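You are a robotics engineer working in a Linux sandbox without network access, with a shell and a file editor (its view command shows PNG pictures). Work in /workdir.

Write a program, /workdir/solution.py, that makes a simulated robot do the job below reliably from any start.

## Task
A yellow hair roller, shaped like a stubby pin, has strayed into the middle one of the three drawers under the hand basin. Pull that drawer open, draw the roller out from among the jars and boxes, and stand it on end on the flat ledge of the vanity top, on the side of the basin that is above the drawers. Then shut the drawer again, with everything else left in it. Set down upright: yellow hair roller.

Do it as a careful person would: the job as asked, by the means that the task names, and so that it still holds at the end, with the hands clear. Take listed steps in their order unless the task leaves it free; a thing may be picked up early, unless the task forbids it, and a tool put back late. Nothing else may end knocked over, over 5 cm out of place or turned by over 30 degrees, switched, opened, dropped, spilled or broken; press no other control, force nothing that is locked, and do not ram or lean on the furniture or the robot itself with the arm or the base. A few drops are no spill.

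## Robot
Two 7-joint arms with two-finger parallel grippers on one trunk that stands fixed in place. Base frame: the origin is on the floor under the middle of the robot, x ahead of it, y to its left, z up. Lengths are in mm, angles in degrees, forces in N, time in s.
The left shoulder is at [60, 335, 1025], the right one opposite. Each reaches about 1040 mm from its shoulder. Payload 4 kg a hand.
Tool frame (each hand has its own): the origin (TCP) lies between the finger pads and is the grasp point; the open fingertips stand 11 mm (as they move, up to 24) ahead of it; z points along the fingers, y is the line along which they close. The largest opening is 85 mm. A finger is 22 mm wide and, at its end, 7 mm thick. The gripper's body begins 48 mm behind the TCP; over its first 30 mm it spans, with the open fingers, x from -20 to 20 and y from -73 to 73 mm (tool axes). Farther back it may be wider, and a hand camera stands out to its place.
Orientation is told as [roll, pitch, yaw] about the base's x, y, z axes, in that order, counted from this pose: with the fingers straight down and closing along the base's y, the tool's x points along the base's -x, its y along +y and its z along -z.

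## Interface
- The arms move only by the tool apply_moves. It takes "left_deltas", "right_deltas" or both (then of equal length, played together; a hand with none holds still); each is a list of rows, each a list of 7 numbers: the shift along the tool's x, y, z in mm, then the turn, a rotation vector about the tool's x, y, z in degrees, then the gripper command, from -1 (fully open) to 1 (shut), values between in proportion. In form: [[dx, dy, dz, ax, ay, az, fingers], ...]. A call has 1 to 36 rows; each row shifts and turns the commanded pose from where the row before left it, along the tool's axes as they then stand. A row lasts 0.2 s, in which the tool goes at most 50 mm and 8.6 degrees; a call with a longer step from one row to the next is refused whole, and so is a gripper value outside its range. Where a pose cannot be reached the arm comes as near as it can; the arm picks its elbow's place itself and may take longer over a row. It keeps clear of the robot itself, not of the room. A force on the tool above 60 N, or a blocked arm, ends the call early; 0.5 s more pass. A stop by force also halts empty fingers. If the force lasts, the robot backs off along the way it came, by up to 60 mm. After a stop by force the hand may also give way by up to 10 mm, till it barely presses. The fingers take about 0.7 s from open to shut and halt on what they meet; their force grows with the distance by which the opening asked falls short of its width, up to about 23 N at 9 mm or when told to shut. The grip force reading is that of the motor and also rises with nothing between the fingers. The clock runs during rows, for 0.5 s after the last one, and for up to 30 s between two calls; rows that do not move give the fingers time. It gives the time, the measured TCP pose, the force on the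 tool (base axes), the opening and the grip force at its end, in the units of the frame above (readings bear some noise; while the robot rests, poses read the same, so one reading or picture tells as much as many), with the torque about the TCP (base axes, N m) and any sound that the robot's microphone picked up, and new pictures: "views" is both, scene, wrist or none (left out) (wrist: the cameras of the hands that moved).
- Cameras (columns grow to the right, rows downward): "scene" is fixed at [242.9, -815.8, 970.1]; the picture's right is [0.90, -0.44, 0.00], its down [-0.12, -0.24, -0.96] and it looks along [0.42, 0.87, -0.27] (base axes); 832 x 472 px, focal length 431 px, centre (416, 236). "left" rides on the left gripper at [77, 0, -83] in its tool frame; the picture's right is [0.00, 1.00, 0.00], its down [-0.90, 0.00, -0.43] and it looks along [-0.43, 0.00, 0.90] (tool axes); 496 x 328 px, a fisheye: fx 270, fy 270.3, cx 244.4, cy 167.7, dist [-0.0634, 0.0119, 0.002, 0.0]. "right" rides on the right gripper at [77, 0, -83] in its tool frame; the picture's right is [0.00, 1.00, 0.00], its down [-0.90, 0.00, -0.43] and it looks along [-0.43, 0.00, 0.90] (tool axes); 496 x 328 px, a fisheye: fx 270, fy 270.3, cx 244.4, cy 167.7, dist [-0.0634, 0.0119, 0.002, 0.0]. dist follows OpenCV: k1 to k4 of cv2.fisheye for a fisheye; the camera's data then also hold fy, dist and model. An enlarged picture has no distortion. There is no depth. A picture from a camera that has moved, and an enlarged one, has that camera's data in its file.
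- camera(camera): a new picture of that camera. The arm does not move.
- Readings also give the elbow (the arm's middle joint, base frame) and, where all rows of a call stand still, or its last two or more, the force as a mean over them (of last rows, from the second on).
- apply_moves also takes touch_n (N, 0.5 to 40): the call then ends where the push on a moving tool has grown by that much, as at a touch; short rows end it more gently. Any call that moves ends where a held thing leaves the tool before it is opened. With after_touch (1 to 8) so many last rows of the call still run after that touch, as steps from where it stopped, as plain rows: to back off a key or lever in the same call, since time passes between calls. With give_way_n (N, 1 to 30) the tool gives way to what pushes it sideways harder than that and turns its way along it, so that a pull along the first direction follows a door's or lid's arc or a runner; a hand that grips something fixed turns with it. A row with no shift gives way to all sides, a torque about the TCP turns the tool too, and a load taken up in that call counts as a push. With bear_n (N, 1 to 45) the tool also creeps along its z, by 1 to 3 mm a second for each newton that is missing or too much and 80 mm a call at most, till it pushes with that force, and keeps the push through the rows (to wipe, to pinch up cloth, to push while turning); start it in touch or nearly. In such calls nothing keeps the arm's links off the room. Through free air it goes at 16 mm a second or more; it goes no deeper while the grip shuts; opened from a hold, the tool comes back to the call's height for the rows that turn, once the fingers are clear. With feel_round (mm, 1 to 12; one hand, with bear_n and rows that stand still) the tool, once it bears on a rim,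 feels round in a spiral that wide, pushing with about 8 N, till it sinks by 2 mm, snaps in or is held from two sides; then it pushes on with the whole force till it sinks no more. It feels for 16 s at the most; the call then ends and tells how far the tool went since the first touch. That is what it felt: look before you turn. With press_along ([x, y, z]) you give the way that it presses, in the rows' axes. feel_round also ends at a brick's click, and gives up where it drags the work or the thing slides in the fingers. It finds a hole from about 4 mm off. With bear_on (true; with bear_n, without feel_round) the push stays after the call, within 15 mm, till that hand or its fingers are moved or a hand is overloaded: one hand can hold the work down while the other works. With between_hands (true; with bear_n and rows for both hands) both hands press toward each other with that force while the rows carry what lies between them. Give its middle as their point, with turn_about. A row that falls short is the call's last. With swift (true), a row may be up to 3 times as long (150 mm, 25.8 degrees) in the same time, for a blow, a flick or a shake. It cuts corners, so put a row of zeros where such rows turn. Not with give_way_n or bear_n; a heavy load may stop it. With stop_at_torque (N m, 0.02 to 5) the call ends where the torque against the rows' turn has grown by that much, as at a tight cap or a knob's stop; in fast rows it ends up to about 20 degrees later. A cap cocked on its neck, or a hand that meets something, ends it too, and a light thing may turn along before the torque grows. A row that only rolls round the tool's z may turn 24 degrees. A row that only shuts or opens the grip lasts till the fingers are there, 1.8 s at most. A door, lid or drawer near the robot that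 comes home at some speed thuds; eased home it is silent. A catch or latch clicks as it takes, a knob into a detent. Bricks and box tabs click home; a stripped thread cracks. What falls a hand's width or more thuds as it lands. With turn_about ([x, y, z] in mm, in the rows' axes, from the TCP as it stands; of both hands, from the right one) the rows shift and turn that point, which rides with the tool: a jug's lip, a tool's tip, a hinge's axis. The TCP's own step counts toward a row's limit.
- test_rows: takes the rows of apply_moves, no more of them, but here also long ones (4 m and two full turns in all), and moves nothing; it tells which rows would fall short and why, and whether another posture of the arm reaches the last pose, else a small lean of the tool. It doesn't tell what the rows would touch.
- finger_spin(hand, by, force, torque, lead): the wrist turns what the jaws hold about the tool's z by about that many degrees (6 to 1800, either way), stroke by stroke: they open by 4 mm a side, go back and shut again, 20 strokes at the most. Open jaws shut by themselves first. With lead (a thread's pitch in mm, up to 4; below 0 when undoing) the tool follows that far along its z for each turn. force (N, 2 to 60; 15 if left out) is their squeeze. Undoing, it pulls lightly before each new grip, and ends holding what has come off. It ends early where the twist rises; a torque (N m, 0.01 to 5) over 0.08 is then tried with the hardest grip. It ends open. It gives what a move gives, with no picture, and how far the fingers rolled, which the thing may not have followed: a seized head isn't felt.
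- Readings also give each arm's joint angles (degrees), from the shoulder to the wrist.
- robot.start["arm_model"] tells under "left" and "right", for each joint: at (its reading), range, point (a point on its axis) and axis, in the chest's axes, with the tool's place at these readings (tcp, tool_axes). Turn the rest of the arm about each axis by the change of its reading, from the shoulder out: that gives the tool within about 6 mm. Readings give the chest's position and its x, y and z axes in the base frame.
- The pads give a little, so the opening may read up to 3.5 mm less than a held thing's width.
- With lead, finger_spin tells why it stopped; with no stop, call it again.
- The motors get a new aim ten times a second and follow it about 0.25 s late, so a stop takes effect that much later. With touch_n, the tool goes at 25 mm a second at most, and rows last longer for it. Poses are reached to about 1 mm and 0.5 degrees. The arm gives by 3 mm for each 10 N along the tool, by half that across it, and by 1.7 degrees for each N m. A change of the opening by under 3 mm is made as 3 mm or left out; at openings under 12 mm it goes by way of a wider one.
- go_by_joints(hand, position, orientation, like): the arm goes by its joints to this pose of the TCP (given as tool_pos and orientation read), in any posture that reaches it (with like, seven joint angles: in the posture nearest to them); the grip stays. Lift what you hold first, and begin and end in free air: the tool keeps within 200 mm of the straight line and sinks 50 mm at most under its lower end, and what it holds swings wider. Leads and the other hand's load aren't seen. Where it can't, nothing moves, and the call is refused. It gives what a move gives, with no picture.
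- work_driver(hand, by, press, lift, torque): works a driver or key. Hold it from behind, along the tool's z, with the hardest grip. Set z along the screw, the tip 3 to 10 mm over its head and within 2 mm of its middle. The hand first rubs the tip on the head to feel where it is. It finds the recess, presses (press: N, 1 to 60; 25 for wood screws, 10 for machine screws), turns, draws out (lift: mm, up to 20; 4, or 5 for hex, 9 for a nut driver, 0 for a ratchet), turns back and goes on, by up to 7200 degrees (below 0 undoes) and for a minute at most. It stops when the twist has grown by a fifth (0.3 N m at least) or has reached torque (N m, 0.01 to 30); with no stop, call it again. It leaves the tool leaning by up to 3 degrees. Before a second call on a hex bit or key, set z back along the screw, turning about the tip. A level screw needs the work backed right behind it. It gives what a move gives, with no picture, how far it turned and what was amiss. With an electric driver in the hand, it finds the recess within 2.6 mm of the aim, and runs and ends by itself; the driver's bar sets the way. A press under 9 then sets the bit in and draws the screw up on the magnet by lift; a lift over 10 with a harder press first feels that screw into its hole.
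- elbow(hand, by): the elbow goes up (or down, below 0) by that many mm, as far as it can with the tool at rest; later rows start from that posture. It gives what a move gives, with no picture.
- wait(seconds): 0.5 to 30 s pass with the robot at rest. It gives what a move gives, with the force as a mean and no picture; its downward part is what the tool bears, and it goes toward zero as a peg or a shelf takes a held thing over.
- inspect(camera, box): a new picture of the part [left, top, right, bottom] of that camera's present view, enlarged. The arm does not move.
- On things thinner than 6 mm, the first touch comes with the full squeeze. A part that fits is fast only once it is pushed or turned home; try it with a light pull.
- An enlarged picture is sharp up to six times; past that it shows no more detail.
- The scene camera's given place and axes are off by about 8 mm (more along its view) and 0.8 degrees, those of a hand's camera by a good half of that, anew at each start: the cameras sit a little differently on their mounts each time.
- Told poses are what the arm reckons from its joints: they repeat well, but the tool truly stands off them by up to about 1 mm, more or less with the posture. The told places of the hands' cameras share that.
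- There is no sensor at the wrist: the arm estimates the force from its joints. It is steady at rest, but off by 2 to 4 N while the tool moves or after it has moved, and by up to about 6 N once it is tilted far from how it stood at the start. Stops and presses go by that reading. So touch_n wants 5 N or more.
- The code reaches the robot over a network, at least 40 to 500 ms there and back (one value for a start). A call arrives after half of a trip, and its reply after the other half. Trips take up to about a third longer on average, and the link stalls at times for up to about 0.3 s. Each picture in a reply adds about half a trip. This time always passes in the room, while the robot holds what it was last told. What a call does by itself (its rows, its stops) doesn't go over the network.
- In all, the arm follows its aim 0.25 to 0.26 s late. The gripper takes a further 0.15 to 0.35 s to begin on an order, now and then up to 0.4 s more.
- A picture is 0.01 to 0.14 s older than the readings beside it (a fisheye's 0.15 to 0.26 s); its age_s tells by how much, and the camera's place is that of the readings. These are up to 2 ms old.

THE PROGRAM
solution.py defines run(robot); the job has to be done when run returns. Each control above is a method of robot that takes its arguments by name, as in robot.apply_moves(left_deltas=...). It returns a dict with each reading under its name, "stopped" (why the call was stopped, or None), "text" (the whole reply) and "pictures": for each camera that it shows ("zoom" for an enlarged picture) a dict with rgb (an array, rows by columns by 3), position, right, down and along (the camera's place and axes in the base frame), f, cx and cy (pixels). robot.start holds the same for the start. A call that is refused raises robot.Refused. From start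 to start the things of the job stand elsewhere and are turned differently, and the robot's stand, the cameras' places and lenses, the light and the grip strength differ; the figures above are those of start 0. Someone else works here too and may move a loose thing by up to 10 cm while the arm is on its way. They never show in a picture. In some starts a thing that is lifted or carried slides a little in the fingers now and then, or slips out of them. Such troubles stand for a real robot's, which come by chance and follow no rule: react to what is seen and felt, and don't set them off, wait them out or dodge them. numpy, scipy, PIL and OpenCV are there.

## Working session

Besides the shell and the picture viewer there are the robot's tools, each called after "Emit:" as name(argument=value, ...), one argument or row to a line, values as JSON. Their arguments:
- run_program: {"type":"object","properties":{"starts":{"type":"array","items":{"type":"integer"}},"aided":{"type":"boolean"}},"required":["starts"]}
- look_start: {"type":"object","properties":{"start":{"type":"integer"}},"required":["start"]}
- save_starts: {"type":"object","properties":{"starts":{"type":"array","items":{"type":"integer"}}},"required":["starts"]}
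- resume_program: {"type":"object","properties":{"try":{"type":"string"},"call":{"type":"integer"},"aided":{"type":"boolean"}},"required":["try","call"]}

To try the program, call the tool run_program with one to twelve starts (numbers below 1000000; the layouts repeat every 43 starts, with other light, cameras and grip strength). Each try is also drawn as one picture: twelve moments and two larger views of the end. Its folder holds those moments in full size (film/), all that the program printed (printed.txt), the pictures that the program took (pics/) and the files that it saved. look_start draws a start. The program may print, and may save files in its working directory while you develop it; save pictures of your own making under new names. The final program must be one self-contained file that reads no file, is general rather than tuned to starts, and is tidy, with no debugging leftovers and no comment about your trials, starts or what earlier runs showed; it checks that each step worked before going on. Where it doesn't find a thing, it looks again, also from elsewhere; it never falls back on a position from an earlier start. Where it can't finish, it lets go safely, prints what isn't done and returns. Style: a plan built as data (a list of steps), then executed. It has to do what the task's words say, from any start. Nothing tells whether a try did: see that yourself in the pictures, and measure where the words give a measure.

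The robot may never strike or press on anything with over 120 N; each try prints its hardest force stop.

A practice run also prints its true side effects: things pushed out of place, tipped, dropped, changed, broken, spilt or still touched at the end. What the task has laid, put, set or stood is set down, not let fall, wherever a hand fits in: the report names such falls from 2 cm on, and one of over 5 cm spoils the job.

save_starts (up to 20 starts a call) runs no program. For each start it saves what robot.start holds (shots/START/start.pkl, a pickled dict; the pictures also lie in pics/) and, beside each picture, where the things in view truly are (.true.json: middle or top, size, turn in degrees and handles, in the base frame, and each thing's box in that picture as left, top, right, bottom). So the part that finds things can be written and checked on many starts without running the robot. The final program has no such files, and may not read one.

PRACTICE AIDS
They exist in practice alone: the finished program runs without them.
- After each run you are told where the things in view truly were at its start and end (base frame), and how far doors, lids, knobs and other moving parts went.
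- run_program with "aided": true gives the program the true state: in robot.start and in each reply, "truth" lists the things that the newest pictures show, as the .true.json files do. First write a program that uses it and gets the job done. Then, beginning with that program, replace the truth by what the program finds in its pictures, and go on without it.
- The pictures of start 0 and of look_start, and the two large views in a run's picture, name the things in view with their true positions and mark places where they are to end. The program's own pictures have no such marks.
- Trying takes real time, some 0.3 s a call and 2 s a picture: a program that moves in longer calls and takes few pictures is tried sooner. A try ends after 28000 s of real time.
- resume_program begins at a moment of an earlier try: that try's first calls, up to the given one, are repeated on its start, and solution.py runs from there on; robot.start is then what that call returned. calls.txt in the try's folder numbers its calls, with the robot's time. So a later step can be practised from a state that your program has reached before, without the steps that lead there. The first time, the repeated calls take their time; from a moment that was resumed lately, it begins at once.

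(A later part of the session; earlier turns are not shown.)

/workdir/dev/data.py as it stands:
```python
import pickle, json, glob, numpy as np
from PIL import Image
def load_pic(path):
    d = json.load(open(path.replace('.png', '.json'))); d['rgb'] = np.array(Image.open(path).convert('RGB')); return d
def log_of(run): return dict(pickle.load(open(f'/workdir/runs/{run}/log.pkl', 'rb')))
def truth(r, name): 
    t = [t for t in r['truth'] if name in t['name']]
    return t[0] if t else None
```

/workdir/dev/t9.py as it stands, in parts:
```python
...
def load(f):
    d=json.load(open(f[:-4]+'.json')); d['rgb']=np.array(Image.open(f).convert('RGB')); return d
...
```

View /workdir/runs/040_start34/film.png

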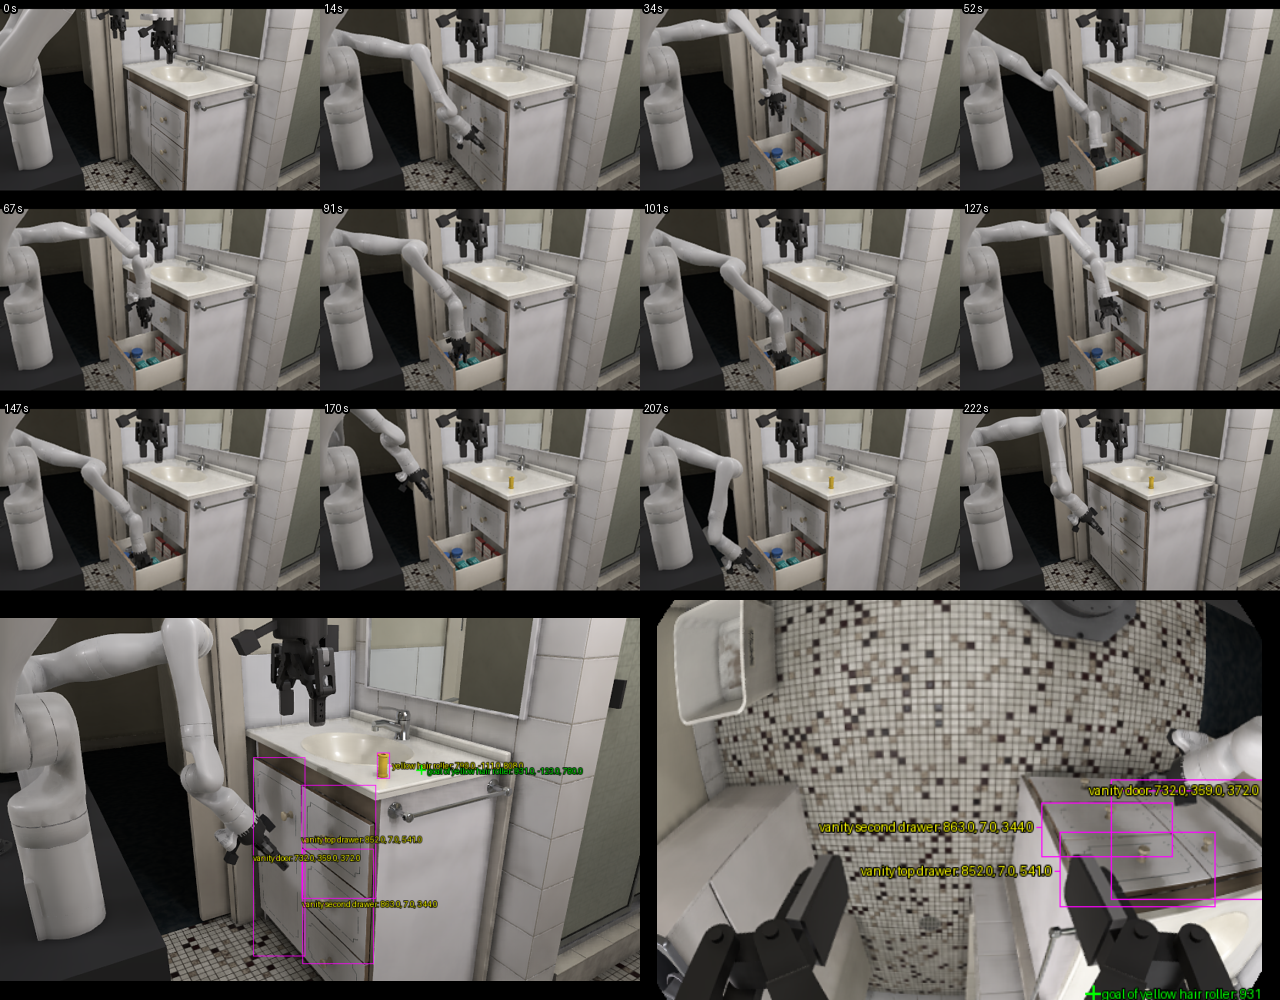

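```bash
cd /workdir; cut -c1-170 runs/040_start34/calls.txt | sed -n 30,146p; ls runs/040_start34 runs/040_start34/pics | head -120
```

```text
30 34.0 s test_rows
31 38.0 s apply_moves
32 38.1 s camera
33 38.2 s inspect
34 45.6 s apply_moves
35 45.8 s test_rows
36 47.5 s apply_moves
37 47.6 s camera
38 47.7 s inspect
39 48.8 s apply_moves
40 52.1 s apply_moves
41 54.0 s apply_moves
42 55.2 s apply_moves
43 55.3 s camera
44 55.4 s inspect
45 55.7 s test_rows
46 59.6 s apply_moves
47 60.9 s apply_moves
48 62.5 s apply_moves
49 62.6 s test_rows
50 67.0 s apply_moves
51 68.6 s apply_moves
52 68.7 s camera
53 68.8 s inspect
54 68.9 s test_rows
55 70.3 s apply_moves
56 70.3 s camera
57 70.4 s inspect
58 70.6 s test_rows
59 74.6 s apply_moves
60 74.7 s camera
61 74.8 s inspect
62 82.3 s apply_moves
63 82.6 s test_rows
64 90.5 s apply_moves
65 90.6 s camera
66 90.7 s inspect
67 96.0 s apply_moves
68 96.1 s test_rows
69 96.9 s apply_moves
70 97.0 s camera
71 97.1 s inspect
72 97.9 s apply_moves
73 101.3 s apply_moves
74 102.4 s apply_moves
75 103.8 s apply_moves
76 103.9 s camera
77 104.0 s inspect
78 104.4 s test_rows
79 106.9 s apply_moves
80 108.0 s apply_moves
81 109.6 s apply_moves
82 109.8 s test_rows
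83 117.6 s apply_moves
84 119.2 s apply_moves
85 120.8 s apply_moves
86 120.9 s camera
87 121.0 s inspect
88 121.1 s test_rows
89 122.5 s apply_moves
90 122.5 s camera
91 122.6 s inspect
92 122.8 s test_rows
93 126.8 s apply_moves
94 126.9 s camera
95 127.0 s inspect
96 130.7 s apply_moves
97 130.8 s test_rows
98 138.8 s apply_moves
99 138.8 s camera
100 138.9 s inspect
101 140.6 s apply_moves
102 144.7 s apply_moves
103 146.6 s apply_moves
104 147.7 s apply_moves
105 147.8 s camera
106 147.9 s inspect
107 148.3 s test_rows
108 156.1 s apply_moves
109 156.2 s camera
110 156.3 s inspect
111 159.8 s apply_moves
112 161.0 s apply_moves
113 162.6 s apply_moves
114 162.9 s test_rows
115 170.5 s apply_moves
116 175.0 s go_by_joints
117 175.3 s test_rows
118 182.1 s apply_moves
119 183.5 s apply_moves
120 183.6 s camera
121 183.7 s inspect
122 183.8 s test_rows
123 186.9 s apply_moves
124 187.0 s camera
125 187.1 s inspect
126 188.1 s test_rows
127 195.5 s apply_moves
128 199.2 s go_by_joints
129 201.1 s apply_moves
130 201.2 s camera
131 201.3 s inspect
132 202.8 s apply_moves
133 202.8 s camera
134 202.9 s inspect
135 204.4 s apply_moves
136 205.8 s apply_moves
137 207.1 s apply_moves
138 211.3 s apply_moves
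139 214.0 s apply_moves
140 216.1 s apply_moves
141 217.4 s apply_moves
142 218.7 s apply_moves
143 220.1 s apply_moves
144 220.1 s camera
145 220.3 s inspect
146 221.9 s apply_moves
runs/040_start34:
calls.txt
film
film.png
pics
printed.txt
solution.py

runs/040_start34/pics:
000_left.json
000_left.png
000_right.json
000_right.png
000_scene.json
000_scene.png
004_left.json
004_left.png
006_left.json
006_left.png
007_left.json
007_left.png
008_zoom.json
008_zoom.png
010_left.json
010_left.png
011_zoom.json
011_zoom.png
023_left.json
023_left.png
024_zoom.json
024_zoom.png
028_left.json
028_left.png
029_zoom.json
029_zoom.png
033_left.json
033_left.png
034_zoom.json
034_zoom.png
037_left.json
037_left.png
038_zoom.json
038_zoom.png
043_left.json
043_left.png
044_zoom.json
044_zoom.png
050_left.json
050_left.png
051_zoom.json
051_zoom.png
061_left.json
061_left.png
062_zoom.json
062_zoom.png
065_left.json
065_left.png
066_zoom.json
066_zoom.png
070_left.json
070_left.png
071_zoom.json
071_zoom.png
077_left.json
077_left.png
078_zoom.json
078_zoom.png
083_left.json
083_left.png
084_zoom.json
084_zoom.png
090_left.json
090_left.png
091_zoom.json
091_zoom.png
102_left.json
102_left.png
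103_zoom.json
103_zoom.png
106_left.json
106_left.png
107_zoom.json
107_zoom.png
111_left.json
111_left.png
112_zoom.json
112_zoom.png
117_left.json
117_left.png
118_zoom.json
118_zoom.png
124_left.json
124_left.png
125_zoom.json
125_zoom.png
129_left.json
129_left.png
130_zoom.json
130_zoom.png
142_left.json
142_left.png
143_zoom.json
143_zoom.png
146_left.json
146_left.png
147_zoom.json
147_zoom.png
153_left.json
153_left.png
154_zoom.json
154_zoom.png
156_left.json
156_left.png
157_zoom.json
157_zoom.png
169_left.json
169_left.png
170_zoom.json
170_zoom.png
```

```bash
cd /workdir; python3 - <<'EOF'
from PIL import Image, ImageDraw
import glob
names=['043_left','050_left','061_left','090_left','102_left','111_left','117_left','142_left','146_left','153_left','156_left','169_left']
W,H=400,265
im=Image.new('RGB',(W*4,H*3))
for i,n in enumerate(names):
    p=Image.open(f'runs/040_start34/pics/{n}.png').resize((W,H)); ImageDraw.Draw(p).text((4,4),n,fill=(255,0,0)); im.paste(p,(i%4*W,i//4*H))
im.save('/tmp/m34.png')
EOF
cat runs/040_start34/printed.txt; python3 - <<'EOF'
import json,glob
f=sorted(glob.glob('/workdir/shots/14/pics/*scene*.true.json'))[0]
d=json.load(open(f))
print(json.dumps(d)[:1800])
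EOF
```

```text
Could not carry it to the ledge: stopped in row 17 (left hand): the held thing left the tool; the commanded pose is now the measured one.
Could not carry it to the ledge: stopped in row 11 (left hand): the held thing left the tool; the commanded pose is now the measured one.
The roller stands on the ledge and the drawer is shut.
{"time_s": 0.0, "things": [{"name": "vanity second drawer", "centre": [863.0, 57.0, 344.0], "handles": [[698.0, 57.0, 371.0]], "moves": "slides", "axis": [-1.0, 0.0, 0.0], "now": 0.0, "shut_open": [0.0, 288.0], "box": [284, 325, 375, 472]}, {"name": "vanity top", "top": [931.0, -73.0, 780.0], "size": [124.0, 380.0], "yaw": -90.0}]}
```

View /tmp/m34.png

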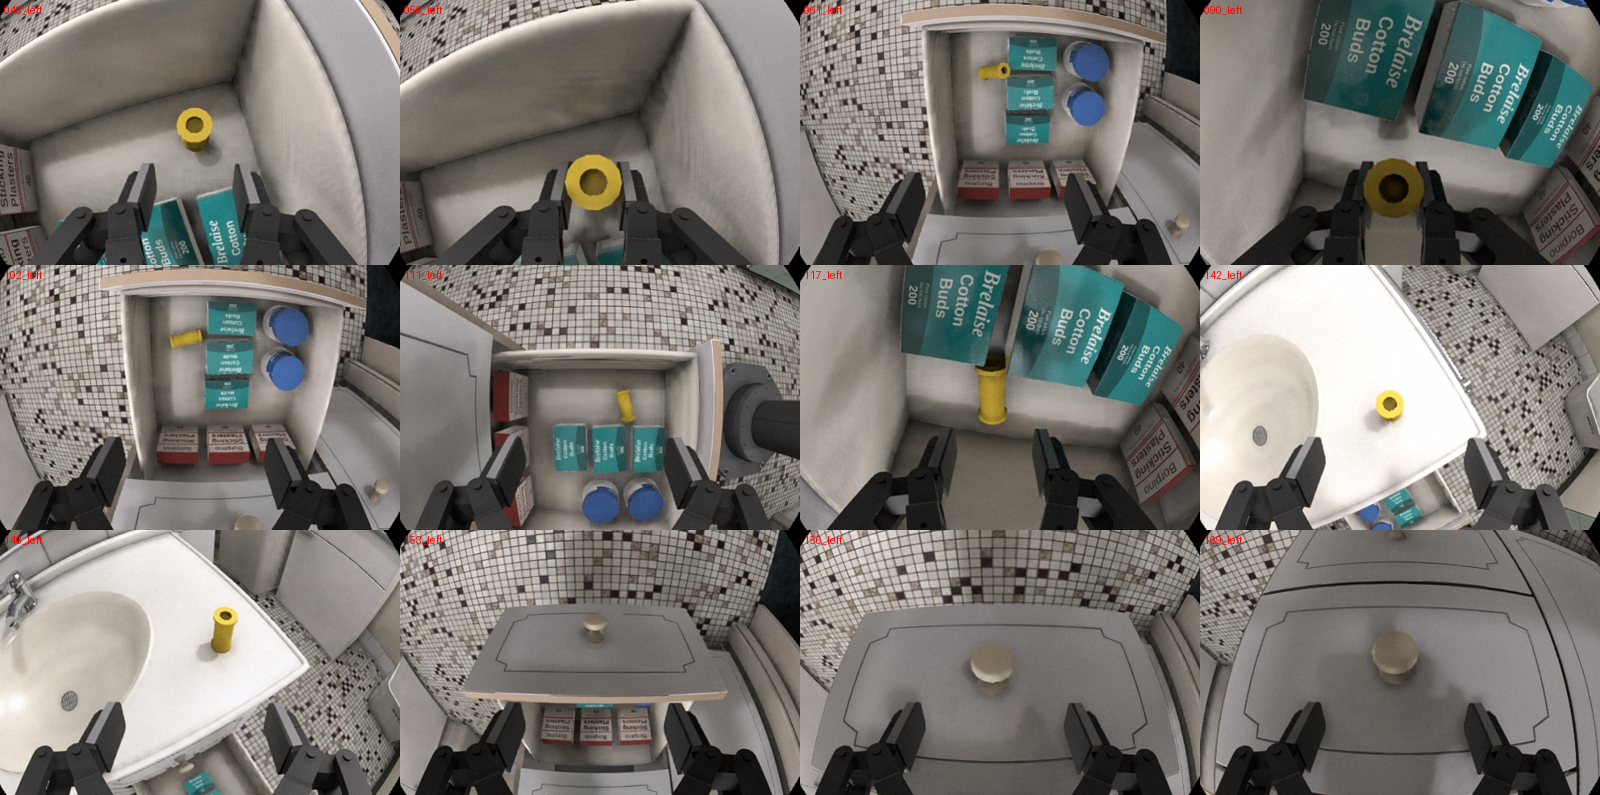

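Emit:
run_program(
  starts=[1032,1033,1034,1035,1036,1037,1038,1039,1040,1041,1042,1043],
)

```text
start 1032: the program ran to its end; ended at 115 s after 81 calls; force stops 0; side effects: none; picture: runs/041_start1032/film.png
truly, at the start (base frame, mm): vanity second drawer middle [813.0, 7.0, 344.0], slid to 0.0 (shut 0.0, open 288.0); vanity top top [881.0, -123.0, 780.0], turned -90.0 degrees
truly, at the end (base frame, mm): vanity second drawer middle [813.0, 7.0, 344.0], slid to 0.0 (shut 0.0, open 288.0); yellow hair roller middle [751.0, -113.0, 808.0], turned -3.0 degrees; vanity top top [881.0, -123.0, 780.0], turned -90.0 degrees; vanity top drawer middle [802.0, 7.0, 541.0], slid to 0.0 (shut 0.0, open 288.0); vanity door middle [682.0, 359.0, 372.0], turned to 0.0 degrees (shut 0.0, open 92.0)
truly, parts that move: vanity second drawer slides from 0 (shut) to 288 (open) mm: 0 at the start, 0 to 288 on the way, 0 at the end; vanity top drawer slides from 0 (shut) to 288 (open) mm: 0 at the start, 0 to 0 on the way, 0 at the end; vanity door turns from 0 (shut) to 92 (open) degrees: 0 at the start, 0 to 0 on the way, 0 at the end; vanity lowest drawer slides from 0 (shut) to 288 (open) mm: 0 at the start, 0 to 0 on the way, 0 at the end; basin mixer lever turns from 0 (shut) to 26 (open) degrees: -0 at the start, -0 to -0 on the way, -0 at the end
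The roller stands on the ledge and the drawer is shut.

start 1033: the program ran to its end; ended at 144 s after 81 calls; force stops 0; side effects: none; picture: runs/041_start1033/film.png
truly, at the start (base frame, mm): vanity second drawer middle [913.0, 57.0, 344.0], slid to 0.0 (shut 0.0, open 288.0); vanity top top [981.0, -73.0, 780.0], turned -90.0 degrees
truly, at the end (base frame, mm): vanity second drawer middle [913.0, 57.0, 344.0], slid to 0.0 (shut 0.0, open 288.0); yellow hair roller middle [851.0, -60.0, 808.0], turned -132.0 degrees; vanity top top [981.0, -73.0, 780.0], turned -90.0 degrees; vanity top drawer middle [902.0, 57.0, 541.0], slid to 0.0 (shut 0.0, open 288.0); vanity door middle [782.0, 409.0, 372.0], turned to 0.0 degrees (shut 0.0, open 92.0)
truly, parts that move: vanity second drawer slides from 0 (shut) to 288 (open) mm: 0 at the start, 0 to 288 on the way, 0 at the end; vanity top drawer slides from 0 (shut) to 288 (open) mm: 0 at the start, 0 to 0 on the way, 0 at the end; vanity door turns from 0 (shut) to 92 (open) degrees: 0 at the start, 0 to 0 on the way, 0 at the end; vanity lowest drawer slides from 0 (shut) to 288 (open) mm: 0 at the start, 0 to 0 on the way, 0 at the end; basin mixer lever turns from 0 (shut) to 26 (open) degrees: -0 at the start, -0 to -0 on the way, -0 at the end
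The roller stands on the ledge and the drawer is shut.

start 1034: the program ran to its end; ended at 126 s after 82 calls; force stops 0; side effects: none; picture: runs/041_start1034/film.png
truly, at the start (base frame, mm): vanity second drawer middle [813.0, 57.0, 344.0], slid to 0.0 (shut 0.0, open 288.0); vanity top top [881.0, -73.0, 780.0], turned -90.0 degrees
truly, at the end (base frame, mm): vanity second drawer middle [813.0, 57.0, 344.0], slid to 0.0 (shut 0.0, open 288.0); yellow hair roller middle [751.0, -61.0, 808.0], turned -157.0 degrees; vanity top top [881.0, -73.0, 780.0], turned -90.0 degrees; vanity top drawer middle [802.0, 57.0, 541.0], slid to 0.0 (shut 0.0, open 288.0); rose soap middle [864.0, 157.0, 510.0], turned -89.0 degrees; vanity door middle [682.0, 409.0, 372.0], turned to 0.0 degrees (shut 0.0, open 92.0)
truly, parts that move: vanity second drawer slides from 0 (shut) to 288 (open) mm: 0 at the start, 0 to 288 on the way, 0 at the end; vanity top drawer slides from 0 (shut) to 288 (open) mm: 0 at the start, 0 to 0 on the way, 0 at the end; vanity door turns from 0 (shut) to 92 (open) degrees: 0 at the start, 0 to 0 on the way, 0 at the end; vanity lowest drawer slides from 0 (shut) to 288 (open) mm: 0 at the start, 0 to 0 on the way, 0 at the end; basin mixer lever turns from 0 (shut) to 26 (open) degrees: -0 at the start, -0 to -0 on the way, -0 at the end
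The roller stands on the ledge and the drawer is shut.

start 1035: the program ran to its end; ended at 149 s after 81 calls; force stops 0; side effects: none; picture: runs/041_start1035/film.png
truly, at the start (base frame, mm): vanity second drawer middle [813.0, 7.0, 344.0], slid to 0.0 (shut 0.0, open 288.0); vanity top top [881.0, -123.0, 780.0], turned -90.0 degrees
truly, at the end (base frame, mm): vanity second drawer middle [813.0, 7.0, 344.0], slid to 0.0 (shut 0.0, open 288.0); yellow hair roller middle [751.0, -113.0, 808.0], turned -84.0 degrees; vanity top top [881.0, -123.0, 780.0], turned -90.0 degrees; vanity top drawer middle [802.0, 7.0, 541.0], slid to 0.0 (shut 0.0, open 288.0); vanity door middle [682.0, 359.0, 372.0], turned to 0.0 degrees (shut 0.0, open 92.0)
truly, parts that move: vanity second drawer slides from 0 (shut) to 288 (open) mm: 0 at the start, 0 to 288 on the way, 0 at the end; vanity top drawer slides from 0 (shut) to 288 (open) mm: 0 at the start, 0 to 0 on the way, 0 at the end; vanity door turns from 0 (shut) to 92 (open) degrees: 0 at the start, 0 to 0 on the way, 0 at the end; vanity lowest drawer slides from 0 (shut) to 288 (open) mm: 0 at the start, 0 to 0 on the way, 0 at the end; basin mixer lever turns from 0 (shut) to 26 (open) degrees: -0 at the start, -0 to -0 on the way, -0 at the end
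The roller stands on the ledge and the drawer is shut.

start 1036: the program ran to its end; ended at 116 s after 81 calls; force stops 0; side effects: none; picture: runs/041_start1036/film.png
truly, at the start (base frame, mm): vanity second drawer middle [813.0, 107.0, 344.0], slid to 0.0 (shut 0.0, open 288.0); vanity top top [881.0, -23.0, 780.0], turned -90.0 degrees
truly, at the end (base frame, mm): vanity second drawer middle [813.0, 107.0, 344.0], slid to 0.0 (shut 0.0, open 288.0); yellow hair roller middle [755.0, -12.0, 808.0], turned 90.0 degrees; vanity top top [881.0, -23.0, 780.0], turned -90.0 degrees; vanity top drawer middle [802.0, 107.0, 541.0], slid to 0.0 (shut 0.0, open 288.0); vanity door middle [682.0, 459.0, 372.0], turned to 0.0 degrees (shut 0.0, open 92.0)
truly, parts that move: vanity second drawer slides from 0 (shut) to 288 (open) mm: 0 at the start, 0 to 288 on the way, 0 at the end; vanity top drawer slides from 0 (shut) to 288 (open) mm: 0 at the start, 0 to 0 on the way, 0 at the end; vanity door turns from 0 (shut) to 92 (open) degrees: 0 at the start, 0 to 0 on the way, 0 at the end; vanity lowest drawer slides from 0 (shut) to 288 (open) mm: 0 at the start, 0 to 0 on the way, 0 at the end; basin mixer lever turns from 0 (shut) to 26 (open) degrees: -0 at the start, -0 to -0 on the way, -0 at the end
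The roller stands on the ledge and the drawer is shut.

start 1037: the program ran to its end; ended at 114 s after 81 calls; force stops 0; side effects: none; picture: runs/041_start1037/film.png
truly, at the start (base frame, mm): vanity second drawer middle [913.0, 57.0, 344.0], slid to 0.0 (shut 0.0, open 288.0); vanity top top [981.0, -73.0, 780.0], turned -90.0 degrees
truly, at the end (base frame, mm): vanity second drawer middle [913.0, 57.0, 344.0], slid to 0.0 (shut 0.0, open 288.0); yellow hair roller middle [855.0, -63.0, 808.0], turned -52.0 degrees; vanity top top [981.0, -73.0, 780.0], turned -90.0 degrees; vanity top drawer middle [902.0, 57.0, 541.0], slid to 0.0 (shut 0.0, open 288.0); vanity door middle [782.0, 409.0, 372.0], turned to 0.0 degrees (shut 0.0, open 92.0)
truly, parts that move: vanity second drawer slides from 0 (shut) to 288 (open) mm: 0 at the start, 0 to 288 on the way, 0 at the end; vanity top drawer slides from 0 (shut) to 288 (open) mm: 0 at the start, 0 to 0 on the way, 0 at the end; vanity door turns from 0 (shut) to 92 (open) degrees: 0 at the start, 0 to 0 on the way, 0 at the end; vanity lowest drawer slides from 0 (shut) to 288 (open) mm: 0 at the start, 0 to 0 on the way, 0 at the end; basin mixer lever turns from 0 (shut) to 26 (open) degrees: -0 at the start, -0 to -0 on the way, -0 at the end
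The roller stands on the ledge and the drawer is shut.

start 1038: the program ran to its end; ended at 121 s after 84 calls; force stops 0; side effects: none; picture: runs/041_start1038/film.png
truly, at the start (base frame, mm): vanity second drawer middle [863.0, 107.0, 344.0], slid to 0.0 (shut 0.0, open 288.0); vanity top top [931.0, -23.0, 780.0], turned -90.0 degrees
truly, at the end (base frame, mm): vanity second drawer middle [863.0, 107.0, 344.0], slid to 0.0 (shut 0.0, open 288.0); yellow hair roller middle [803.0, -14.0, 808.0], turned 112.0 degrees; vanity top top [931.0, -23.0, 780.0], turned -90.0 degrees; vanity top drawer middle [852.0, 107.0, 541.0], slid to 0.0 (shut 0.0, open 288.0); vanity door middle [732.0, 459.0, 372.0], turned to 0.0 degrees (shut 0.0, open 92.0)
truly, parts that move: vanity second drawer slides from 0 (shut) to 288 (open) mm: 0 at the start, 0 to 288 on the way, 0 at the end; vanity top drawer slides from 0 (shut) to 288 (open) mm: 0 at the start, 0 to 0 on the way, 0 at the end; vanity door turns from 0 (shut) to 92 (open) degrees: 0 at the start, 0 to 0 on the way, 0 at the end; vanity lowest drawer slides from 0 (shut) to 288 (open) mm: 0 at the start, 0 to 0 on the way, 0 at the end; basin mixer lever turns from 0 (shut) to 26 (open) degrees: -0 at the start, -0 to -0 on the way, -0 at the end
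The roller stands on the ledge and the drawer is shut.

start 1039: the program ran to its end; ended at 640 s after 341 calls; force stops 0; side effects: none; picture: runs/041_start1039/film.png
truly, at the start (base frame, mm): vanity second drawer middle [863.0, 57.0, 344.0], slid to 0.0 (shut 0.0, open 288.0); vanity top top [931.0, -73.0, 780.0], turned -90.0 degrees
truly, at the end (base frame, mm): vanity second drawer middle [863.0, 57.0, 344.0], slid to 0.0 (shut 0.0, open 288.0); yellow hair roller middle [802.0, -64.0, 808.0], turned 158.0 degrees; vanity top top [931.0, -73.0, 780.0], turned -90.0 degrees; vanity top drawer middle [852.0, 57.0, 541.0], slid to 0.0 (shut 0.0, open 288.0); rose soap middle [914.0, 157.0, 510.0], turned -89.0 degrees; vanity door middle [732.0, 409.0, 372.0], turned to 0.0 degrees (shut 0.0, open 92.0)
truly, parts that move: vanity second drawer slides from 0 (shut) to 288 (open) mm: 0 at the start, 0 to 288 on the way, 0 at the end; vanity top drawer slides from 0 (shut) to 288 (open) mm: 0 at the start, 0 to 0 on the way, 0 at the end; vanity door turns from 0 (shut) to 92 (open) degrees: 0 at the start, 0 to 0 on the way, 0 at the end; vanity lowest drawer slides from 0 (shut) to 288 (open) mm: 0 at the start, 0 to 0 on the way, 0 at the end; basin mixer lever turns from 0 (shut) to 26 (open) degrees: -0 at the start, -0 to -0 on the way, -0 at the end
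Could not carry it to the ledge: stopped in row 13 (left hand): the held thing left the tool; the commanded pose is now the measured one.
Could not grasp the roller: stopped in row 3 (left hand): the held thing left the tool; the commanded pose is now the measured one.
Could not check that it stands: the roller does not stand on the ledge yet.
Could not check that it stands: the roller does not stand on the ledge yet.
Could not carry it to the ledge: stopped in row 5 (left hand): the held thing left the tool; the commanded pose is now the measured one.
Could not carry it to the ledge: stopped in row 5 (left hand): the held thing left the tool; the commanded pose is now the measured one.
Could not check that it stands: the roller does not stand on the ledge yet.
Could not grasp the roller: stopped in row 3 (left hand): the held thing left the tool; the commanded pose is now the measured one.
Could not find the roller: the arm fell short.
Could not check that it stands: the roller does not stand on the ledge yet.
The roller stands on the ledge and the drawer is shut.

start 1040: the program ran to its end; ended at 108 s after 82 calls; force stops 0; side effects: none; picture: runs/041_start1040/film.png
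truly, at the start (base frame, mm): vanity second drawer middle [863.0, 7.0, 344.0], slid to 0.0 (shut 0.0, open 288.0); vanity top top [931.0, -123.0, 780.0], turned -90.0 degrees
truly, at the end (base frame, mm): vanity second drawer middle [863.0, 7.0, 344.0], slid to 0.0 (shut 0.0, open 288.0); yellow hair roller middle [801.0, -113.0, 808.0], turned -53.0 degrees; vanity top top [931.0, -123.0, 780.0], turned -90.0 degrees; vanity top drawer middle [852.0, 7.0, 541.0], slid to 0.0 (shut 0.0, open 288.0); vanity door middle [732.0, 359.0, 372.0], turned to 0.0 degrees (shut 0.0, open 92.0)
truly, parts that move: vanity second drawer slides from 0 (shut) to 288 (open) mm: 0 at the start, 0 to 288 on the way, 0 at the end; vanity top drawer slides from 0 (shut) to 288 (open) mm: 0 at the start, 0 to 0 on the way, 0 at the end; vanity door turns from 0 (shut) to 92 (open) degrees: 0 at the start, 0 to 0 on the way, 0 at the end; vanity lowest drawer slides from 0 (shut) to 288 (open) mm: 0 at the start, 0 to 0 on the way, 0 at the end; basin mixer lever turns from 0 (shut) to 26 (open) degrees: -0 at the start, -0 to -0 on the way, -0 at the end
The roller stands on the ledge and the drawer is shut.

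start 1041: the program ran to its end; ended at 148 s after 111 calls; force stops 0; side effects: none; picture: runs/041_start1041/film.png
truly, at the start (base frame, mm): vanity second drawer middle [813.0, 7.0, 344.0], slid to 0.0 (shut 0.0, open 288.0); vanity top top [881.0, -123.0, 780.0], turned -90.0 degrees
truly, at the end (base frame, mm): vanity second drawer middle [813.0, 7.0, 344.0], slid to 0.0 (shut 0.0, open 288.0); yellow hair roller middle [754.0, -114.0, 808.0], turned 23.0 degrees; vanity top top [881.0, -123.0, 780.0], turned -90.0 degrees; vanity top drawer middle [802.0, 7.0, 541.0], slid to 0.0 (shut 0.0, open 288.0); dental floss middle [852.0, 16.0, 507.0], turned -90.0 degrees; vanity door middle [682.0, 359.0, 372.0], turned to 0.0 degrees (shut 0.0, open 92.0)
truly, parts that move: vanity second drawer slides from 0 (shut) to 288 (open) mm: 0 at the start, 0 to 288 on the way, 0 at the end; vanity top drawer slides from 0 (shut) to 288 (open) mm: 0 at the start, 0 to 0 on the way, 0 at the end; vanity door turns from 0 (shut) to 92 (open) degrees: 0 at the start, 0 to 0 on the way, 0 at the end; vanity lowest drawer slides from 0 (shut) to 288 (open) mm: 0 at the start, 0 to 0 on the way, 0 at the end; basin mixer lever turns from 0 (shut) to 26 (open) degrees: -0 at the start, -0 to -0 on the way, -0 at the end
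Could not carry it to the ledge: stopped in row 12 (left hand): the held thing left the tool; the commanded pose is now the measured one.
The roller stands on the ledge and the drawer is shut.

start 1042: the program ran to its end; ended at 108 s after 81 calls; force stops 0; side effects: none; picture: runs/041_start1042/film.png
truly, at the start (base frame, mm): vanity second drawer middle [813.0, 57.0, 344.0], slid to 0.0 (shut 0.0, open 288.0); vanity top top [881.0, -73.0, 780.0], turned -90.0 degrees
truly, at the end (base frame, mm): vanity second drawer middle [813.0, 57.0, 344.0], slid to 0.0 (shut 0.0, open 288.0); yellow hair roller middle [753.0, -63.0, 808.0], turned 92.0 degrees; vanity top top [881.0, -73.0, 780.0], turned -90.0 degrees; vanity top drawer middle [802.0, 57.0, 541.0], slid to 0.0 (shut 0.0, open 288.0); vanity door middle [682.0, 409.0, 372.0], turned to 0.0 degrees (shut 0.0, open 92.0)
truly, parts that move: vanity second drawer slides from 0 (shut) to 288 (open) mm: 0 at the start, 0 to 288 on the way, 0 at the end; vanity top drawer slides from 0 (shut) to 288 (open) mm: 0 at the start, 0 to 0 on the way, 0 at the end; vanity door turns from 0 (shut) to 92 (open) degrees: 0 at the start, 0 to 0 on the way, 0 at the end; vanity lowest drawer slides from 0 (shut) to 288 (open) mm: 0 at the start, 0 to 0 on the way, 0 at the end; basin mixer lever turns from 0 (shut) to 26 (open) degrees: -0 at the start, -0 to -0 on the way, -0 at the end
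The roller stands on the ledge and the drawer is shut.

start 1043: the program ran to its end; ended at 114 s after 81 calls; force stops 0; side effects: none; picture: runs/041_start1043/film.png
truly, at the start (base frame, mm): vanity second drawer middle [863.0, 107.0, 344.0], slid to 0.0 (shut 0.0, open 288.0); vanity top top [931.0, -23.0, 780.0], turned -90.0 degrees
truly, at the end (base frame, mm): vanity second drawer middle [863.0, 107.0, 344.0], slid to 0.0 (shut 0.0, open 288.0); yellow hair roller middle [802.0, -12.0, 808.0], turned 101.0 degrees; vanity top top [931.0, -23.0, 780.0], turned -90.0 degrees; vanity top drawer middle [852.0, 107.0, 541.0], slid to 0.0 (shut 0.0, open 288.0); vanity door middle [732.0, 459.0, 372.0], turned to 0.0 degrees (shut 0.0, open 92.0)
truly, parts that move: vanity second drawer slides from 0 (shut) to 288 (open) mm: 0 at the start, 0 to 288 on the way, 0 at the end; vanity top drawer slides from 0 (shut) to 288 (open) mm: 0 at the start, 0 to 0 on the way, 0 at the end; vanity door turns from 0 (shut) to 92 (open) degrees: 0 at the start, 0 to 0 on the way, 0 at the end; vanity lowest drawer slides from 0 (shut) to 288 (open) mm: 0 at the start, 0 to 0 on the way, 0 at the end; basin mixer lever turns from 0 (shut) to 26 (open) degrees: -0 at the start, -0 to -0 on the way, -0 at the end
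The roller stands on the ledge and the drawer is shut.
```

```bash
cd /workdir; ls runs/041_start1039/pics/*left.png | xargs -n1 basename | tr '\n' ' '; python3 - <<'EOF'
from PIL import Image, ImageDraw
import glob,os,json
fs=sorted(glob.glob('runs/041_start1039/pics/*_left.png'))[7:]
W,H=300,198
for k in range(0,len(fs),30):
    part=fs[k:k+30]
    im=Image.new('RGB',(W*6,H*((len(part)+5)//6)))
    for i,f in enumerate(part):
        p=Image.open(f).resize((W,H)); ImageDraw.Draw(p).text((4,4),os.path.basename(f)[:3],fill=(255,0,0)); im.paste(p,(i%6*W,i//6*H))
    im.save(f'/tmp/m1039_{k//30}.png')
print(len(fs))
EOF
```

```text
000_left.png 004_left.png 006_left.png 007_left.png 011_left.png 024_left.png 030_left.png 034_left.png 040_left.png 046_left.png 054_left.png 065_left.png 070_left.png 075_left.png 080_left.png 086_left.png 091_left.png 105_left.png 109_left.png 114_left.png 118_left.png 124_left.png 131_left.png 136_left.png 150_left.png 154_left.png 160_left.png 166_left.png 171_left.png 180_left.png 184_left.png 189_left.png 195_left.png 201_left.png 211_left.png 215_left.png 220_left.png 225_left.png 232_left.png 241_left.png 246_left.png 250_left.png 255_left.png 262_left.png 266_left.png 278_left.png 282_left.png 288_left.png 299_left.png 304_left.png 309_left.png 316_left.png 321_left.png 330_left.png 334_left.png 339_left.png 345_left.png 350_left.png 358_left.png 362_left.png 369_left.png 372_left.png 383_left.png 56
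```

View /tmp/m1039_0.png

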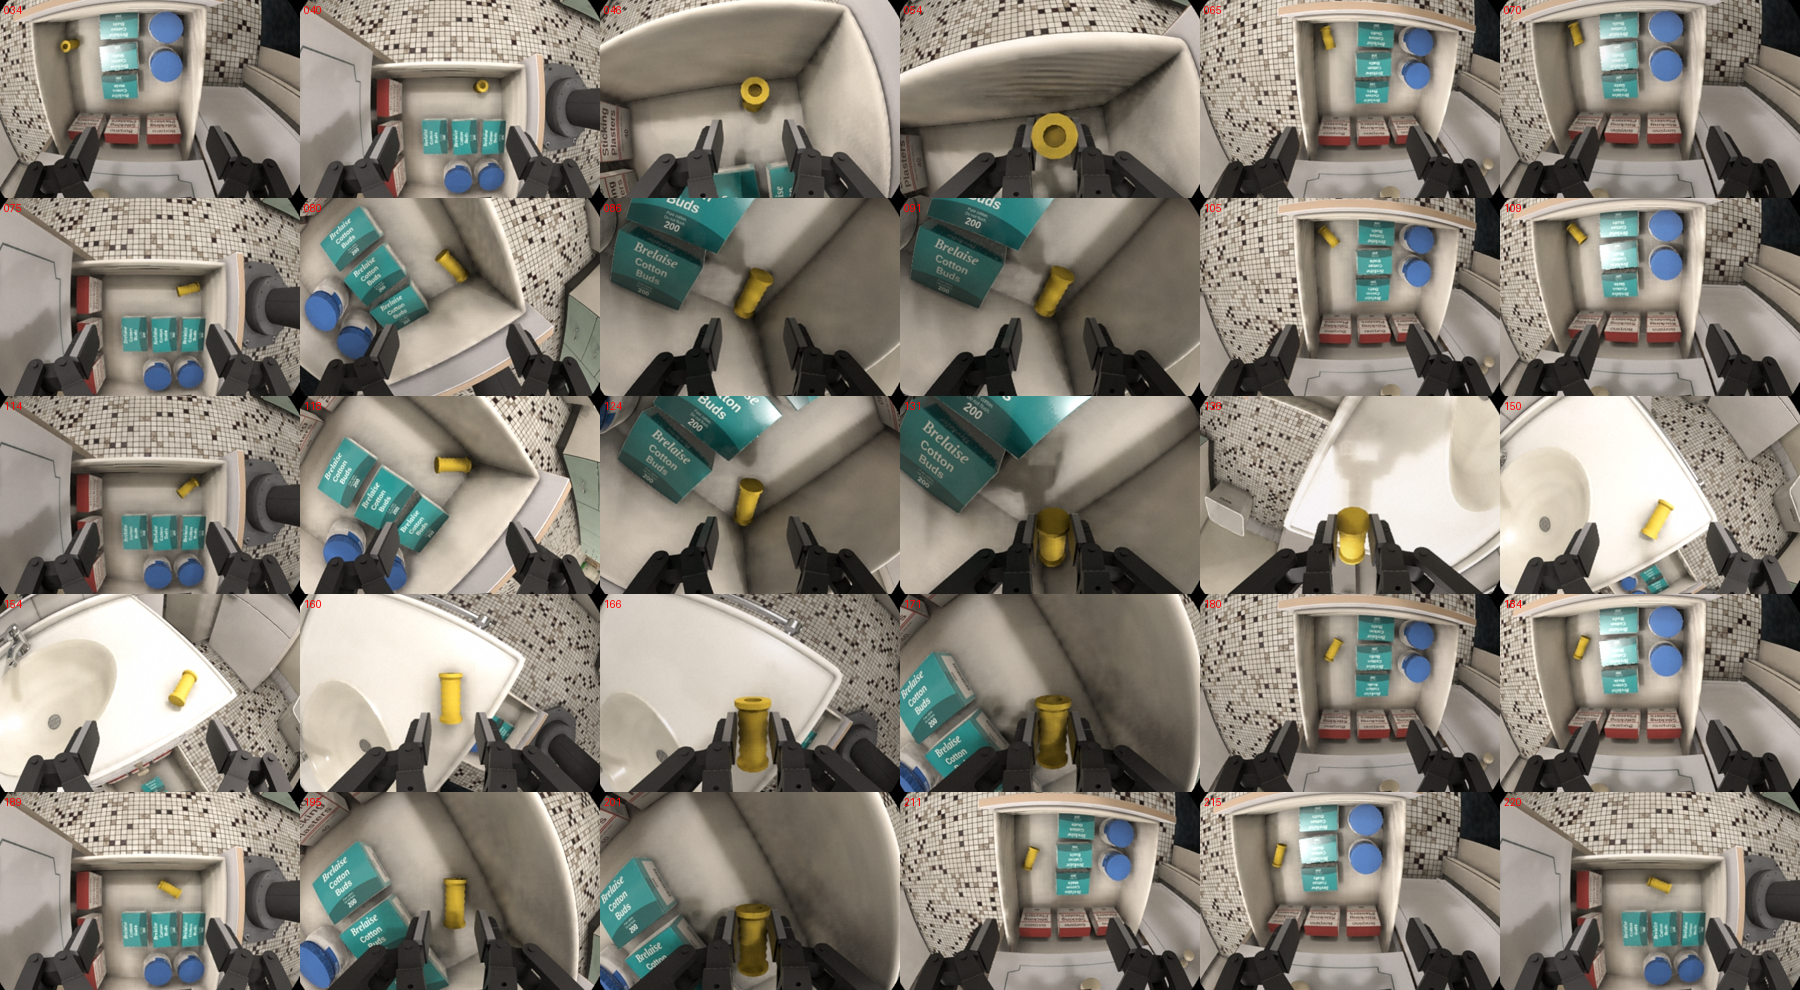

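View /tmp/m1039_1.png

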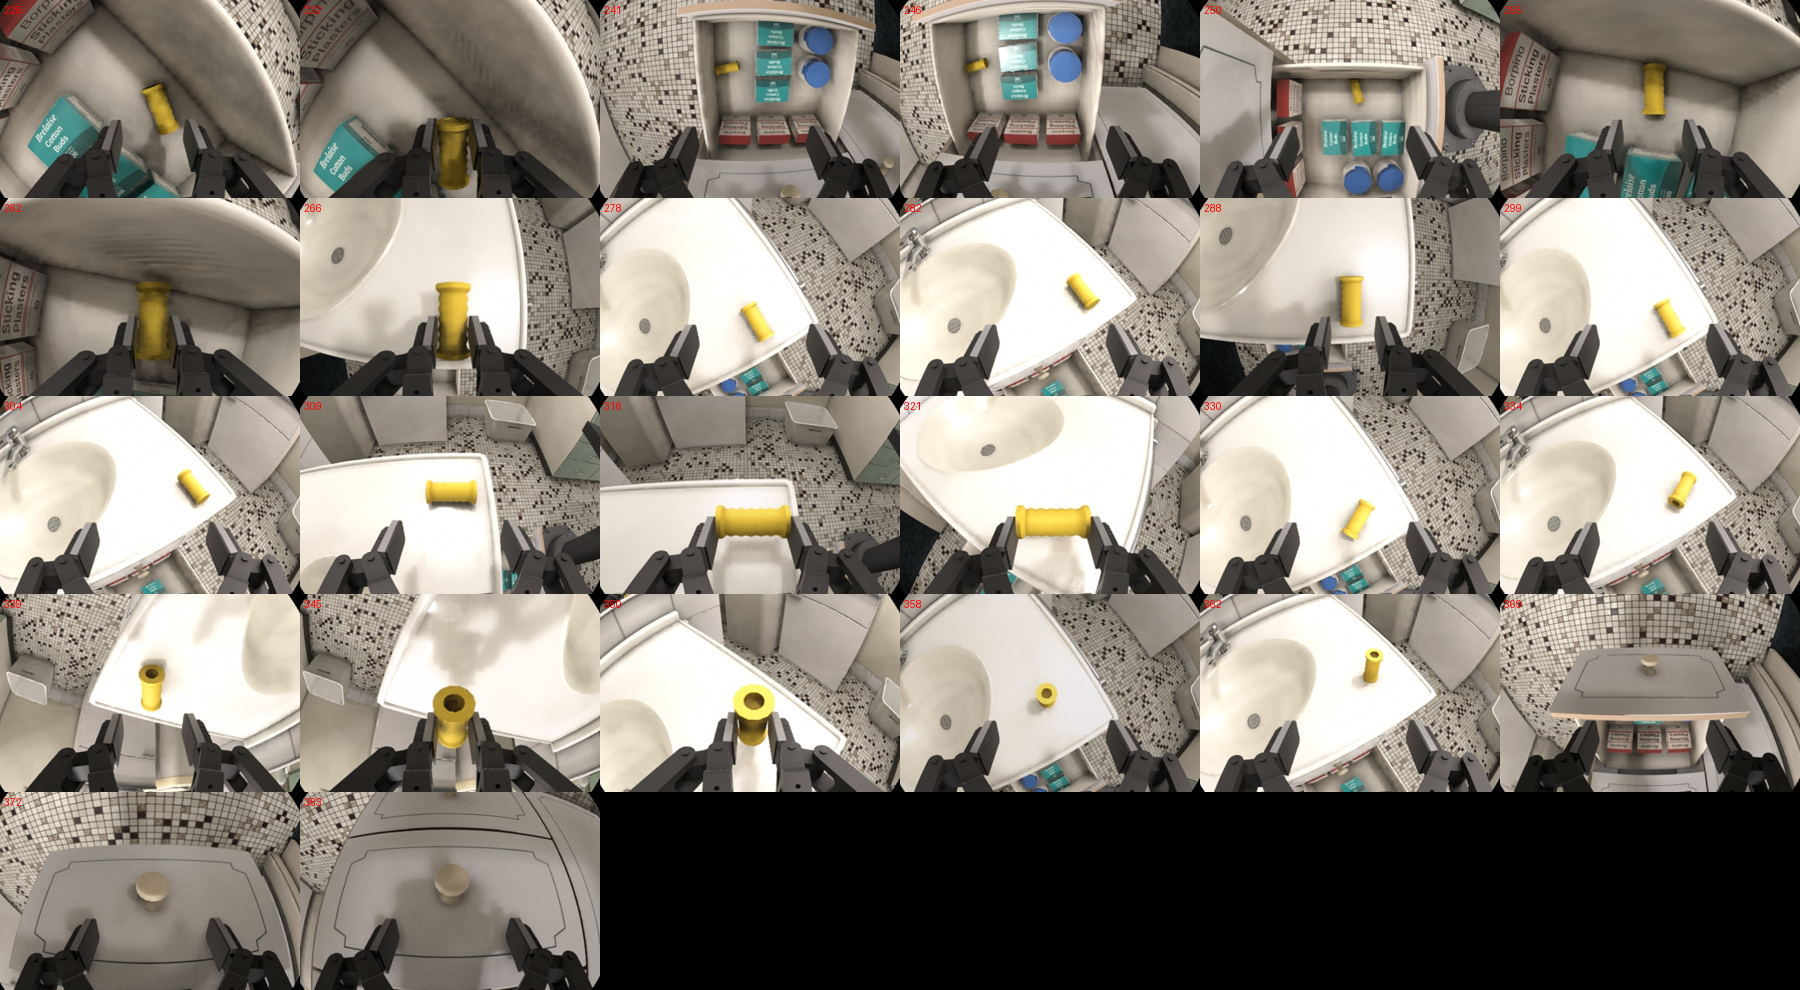

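```bash
cd /workdir; cat dev/shim.py; cat dev/brief.sh; cat runs/041_start1039/pics/288_left.json | head -c 900; echo; cat dev/common.py
```

```text
# ======== development shim
import time as _time, json as _json
np.set_printoptions(precision=1, suppress=True, linewidth=200)
_truth = {}
def _note(*a):
    open('notes.txt', 'a').write(' '.join(map(str, a)) + '\n')
class _Spy:
    def __init__(s, robot): s._r = robot; s.start = robot.start; s.Refused = robot.Refused; s._see(robot.start); s.n = 0
    def _see(s, r):
        for t in r.get('truth') or []: _truth[t['name']] = t
    def __getattr__(s, name):
        def call(**kw):
            r = getattr(s._r, name)(**kw); s._see(r); s.n += 1
            if name in ('apply_moves', 'go_by_joints'):
                odd = [l for l in r['text'].split('\n') if any(w in l for w in ('reach', 'heard', 'leant'))]
                _note('   ', s.n, name[:5], len(kw.get('left_deltas', [])), 't', r['clock'], r['left_tool_pos'], r['left_orientation'], 'F', r['left_force'], 'w', r['left_width'], 'J', np.round(r['left_joint angles']).astype(int), r['stopped'] or '', *odd)
            if name == 'test_rows' and 'short' in r['text']: _note('   ', s.n, 'test', r['text'][:90].replace('\n', ' '))
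            return r
        return call
def _rs(r): return 'c%s a%s' % (r.centre, np.round(r.axis * 100).astype(int))
def _tr():
    t = _truth.get('yellow hair roller'); return t and (t['centre'], 'tilt', t['tilt'], 'yaw', t['yaw'])
def _wrap(name, show):
    f = globals()[name]
    def g(*a, **k):
        t = _time.process_time(); r = f(*a, **k); _note('  ', name, show(r, *a), 'cpu %.1f' % (_time.process_time() - t)); return r
    globals()[name] = g
_wrap('locate_roller', lambda r, room, s: (_rs(r[0]), 'rel', (r[0].centre - room.open_knob).round().tolist(), 'misfit %.2f' % r[1], len(s), 'TRUE', _tr()))
_wrap('look_at_load', lambda r, job: (_rs(r), 'held', _rs(job.held), 'TRUE', _tr()))
_wrap('look_at_knob', lambda r, job, w: (job.knob, job.hand.camera_offset, 'TRUE', _truth.get('vanity second drawer', {}).get('handles')))
_wrap('find_contents', lambda r, v, room: [(b - room.open_knob)[:, :2].T.ravel().astype(int).tolist() for b in r])
_wrap('hover_over_roller', lambda r, job: ('hold', _rs(r[0].before), 'open %.0f cost %.1f' % (r[0].opening, r[0].cost), 'clear', job.room.clearance(r[1].place[None], r[1].axes[None], hand_shape(r[0].opening, r[0].width))))
_wrap('locate_in_hand', lambda r, s, p, h: ('misfit %.2f' % r[1], r[0] and _rs(r[0]), 'TRUE', _tr()))
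_wrap('nudge_roller', lambda r, job: '')
_fit = fit_roller
def fit_roller(s, g, *a, **k):
    r = _fit(s, g, *a, **k)
    if k.get('stiffness') and abs(a[0][0][0]) == 1: _note('   fit', _rs(r[0]), 'shift', r[0].centre - g.centre, 'misfit %.2f' % r[1], 'TRUE', _tr())
    return r
_wrap('look_at_end', lambda r, job: '%.2f' % r)
_attempt = attempt
def attempt(name, action, job):
    def act(job):
        try: action(job)
        except Exception as e: _note('FAILED', name, ':', str(e)[:90]); raise
    _note('STEP', name); return _attempt(name, act, job)
_run = run
def run(robot): _run(_Spy(robot))
_wrap('carry_to', lambda r, job, o: (r, len(o), r and (_rs(job.goal), 'lean', np.round(lean_and_heading(job.hand.pose.axes)[0] * 57.3), 'head %.0f' % lean_and_heading(job.hand.pose.axes)[1])))
#!/bin/bash
# brief.sh run... : the notes without plain moves
for r in "$@"; do echo "== $r"; grep -v -E '^STEP|look_at_knob|find_contents|look_at_load| test |   fit |carry_to \(False, 0|locate_in_hand \(.misfit 0.[0-3]|dropped on purpose|does not stand on the ledge yet|nudge_roller' /workdir/runs/$r/notes.txt | awk '!/ apply | go_by / || /reach|leant|limit|blocked/' | sed "s/array//g; s/'//g; s/cpu.*//; s/, tilt,/ t/; s/, yaw,/ y/; s/F \[[^]]*\]//; s/(left hand): //; s/; the comm.*//; s/\.[0-9]\b//g; s/  */ /g; s/hover_over_roller (hold,/hold/; s/locate_roller (c\[[^]]*\]/loc/; s/, TRUE.* t \([0-9]*\) y.*/ t\1/; s/carry_to (True, [0-9]*, (/to /; s/misfit //; s/there was no room.*/NUDGE/; s/, lean, (\([^)]*\))/ \1/" | cut -c1-${W:-150}; done
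{"position": [806.7, -38.4, 978.7], "right": [-0.0065, -0.9908, 0.1352], "down": [-0.9841, 0.0304, 0.1753], "along": [-0.1778, -0.132, -0.9752], "f": 270.0, "cx": 244.4, "cy": 167.7, "fy": 270.3, "dist": [-0.0634, 0.0119, 0.002, 0.0], "model": "fisheye", "age_s": 0.232}
import sys,time; sys.path.insert(0,'/workdir/dev')
from data import *
exec(''.join(open(f).read() for f in sorted(glob.glob('/workdir/src/*.py'))))
np.set_printoptions(precision=1,suppress=True,linewidth=200)
def off_of(log):
    r=log['far']; return camera_offset(View(r['pictures']['left']), np.array(r['left_tool_pos']), tool_axes(*r['left_orientation']), r['left_width'])
def view(pic, off):
    ax=np.array([pic['right'],pic['down'],pic['along']]); 
    R=ax.T@np.array([[0,1,0],[-0.9026,0,-0.4305],[-0.4305,0,0.9026]])
    return View(pic,R@off)
def sight(v):
    p=yellow_patch(v,[[-1e4]*3,[1e4]*3]); return Sighting(v,v.rays(p[np.linspace(0,len(p)-1,70).astype(int)]))
```

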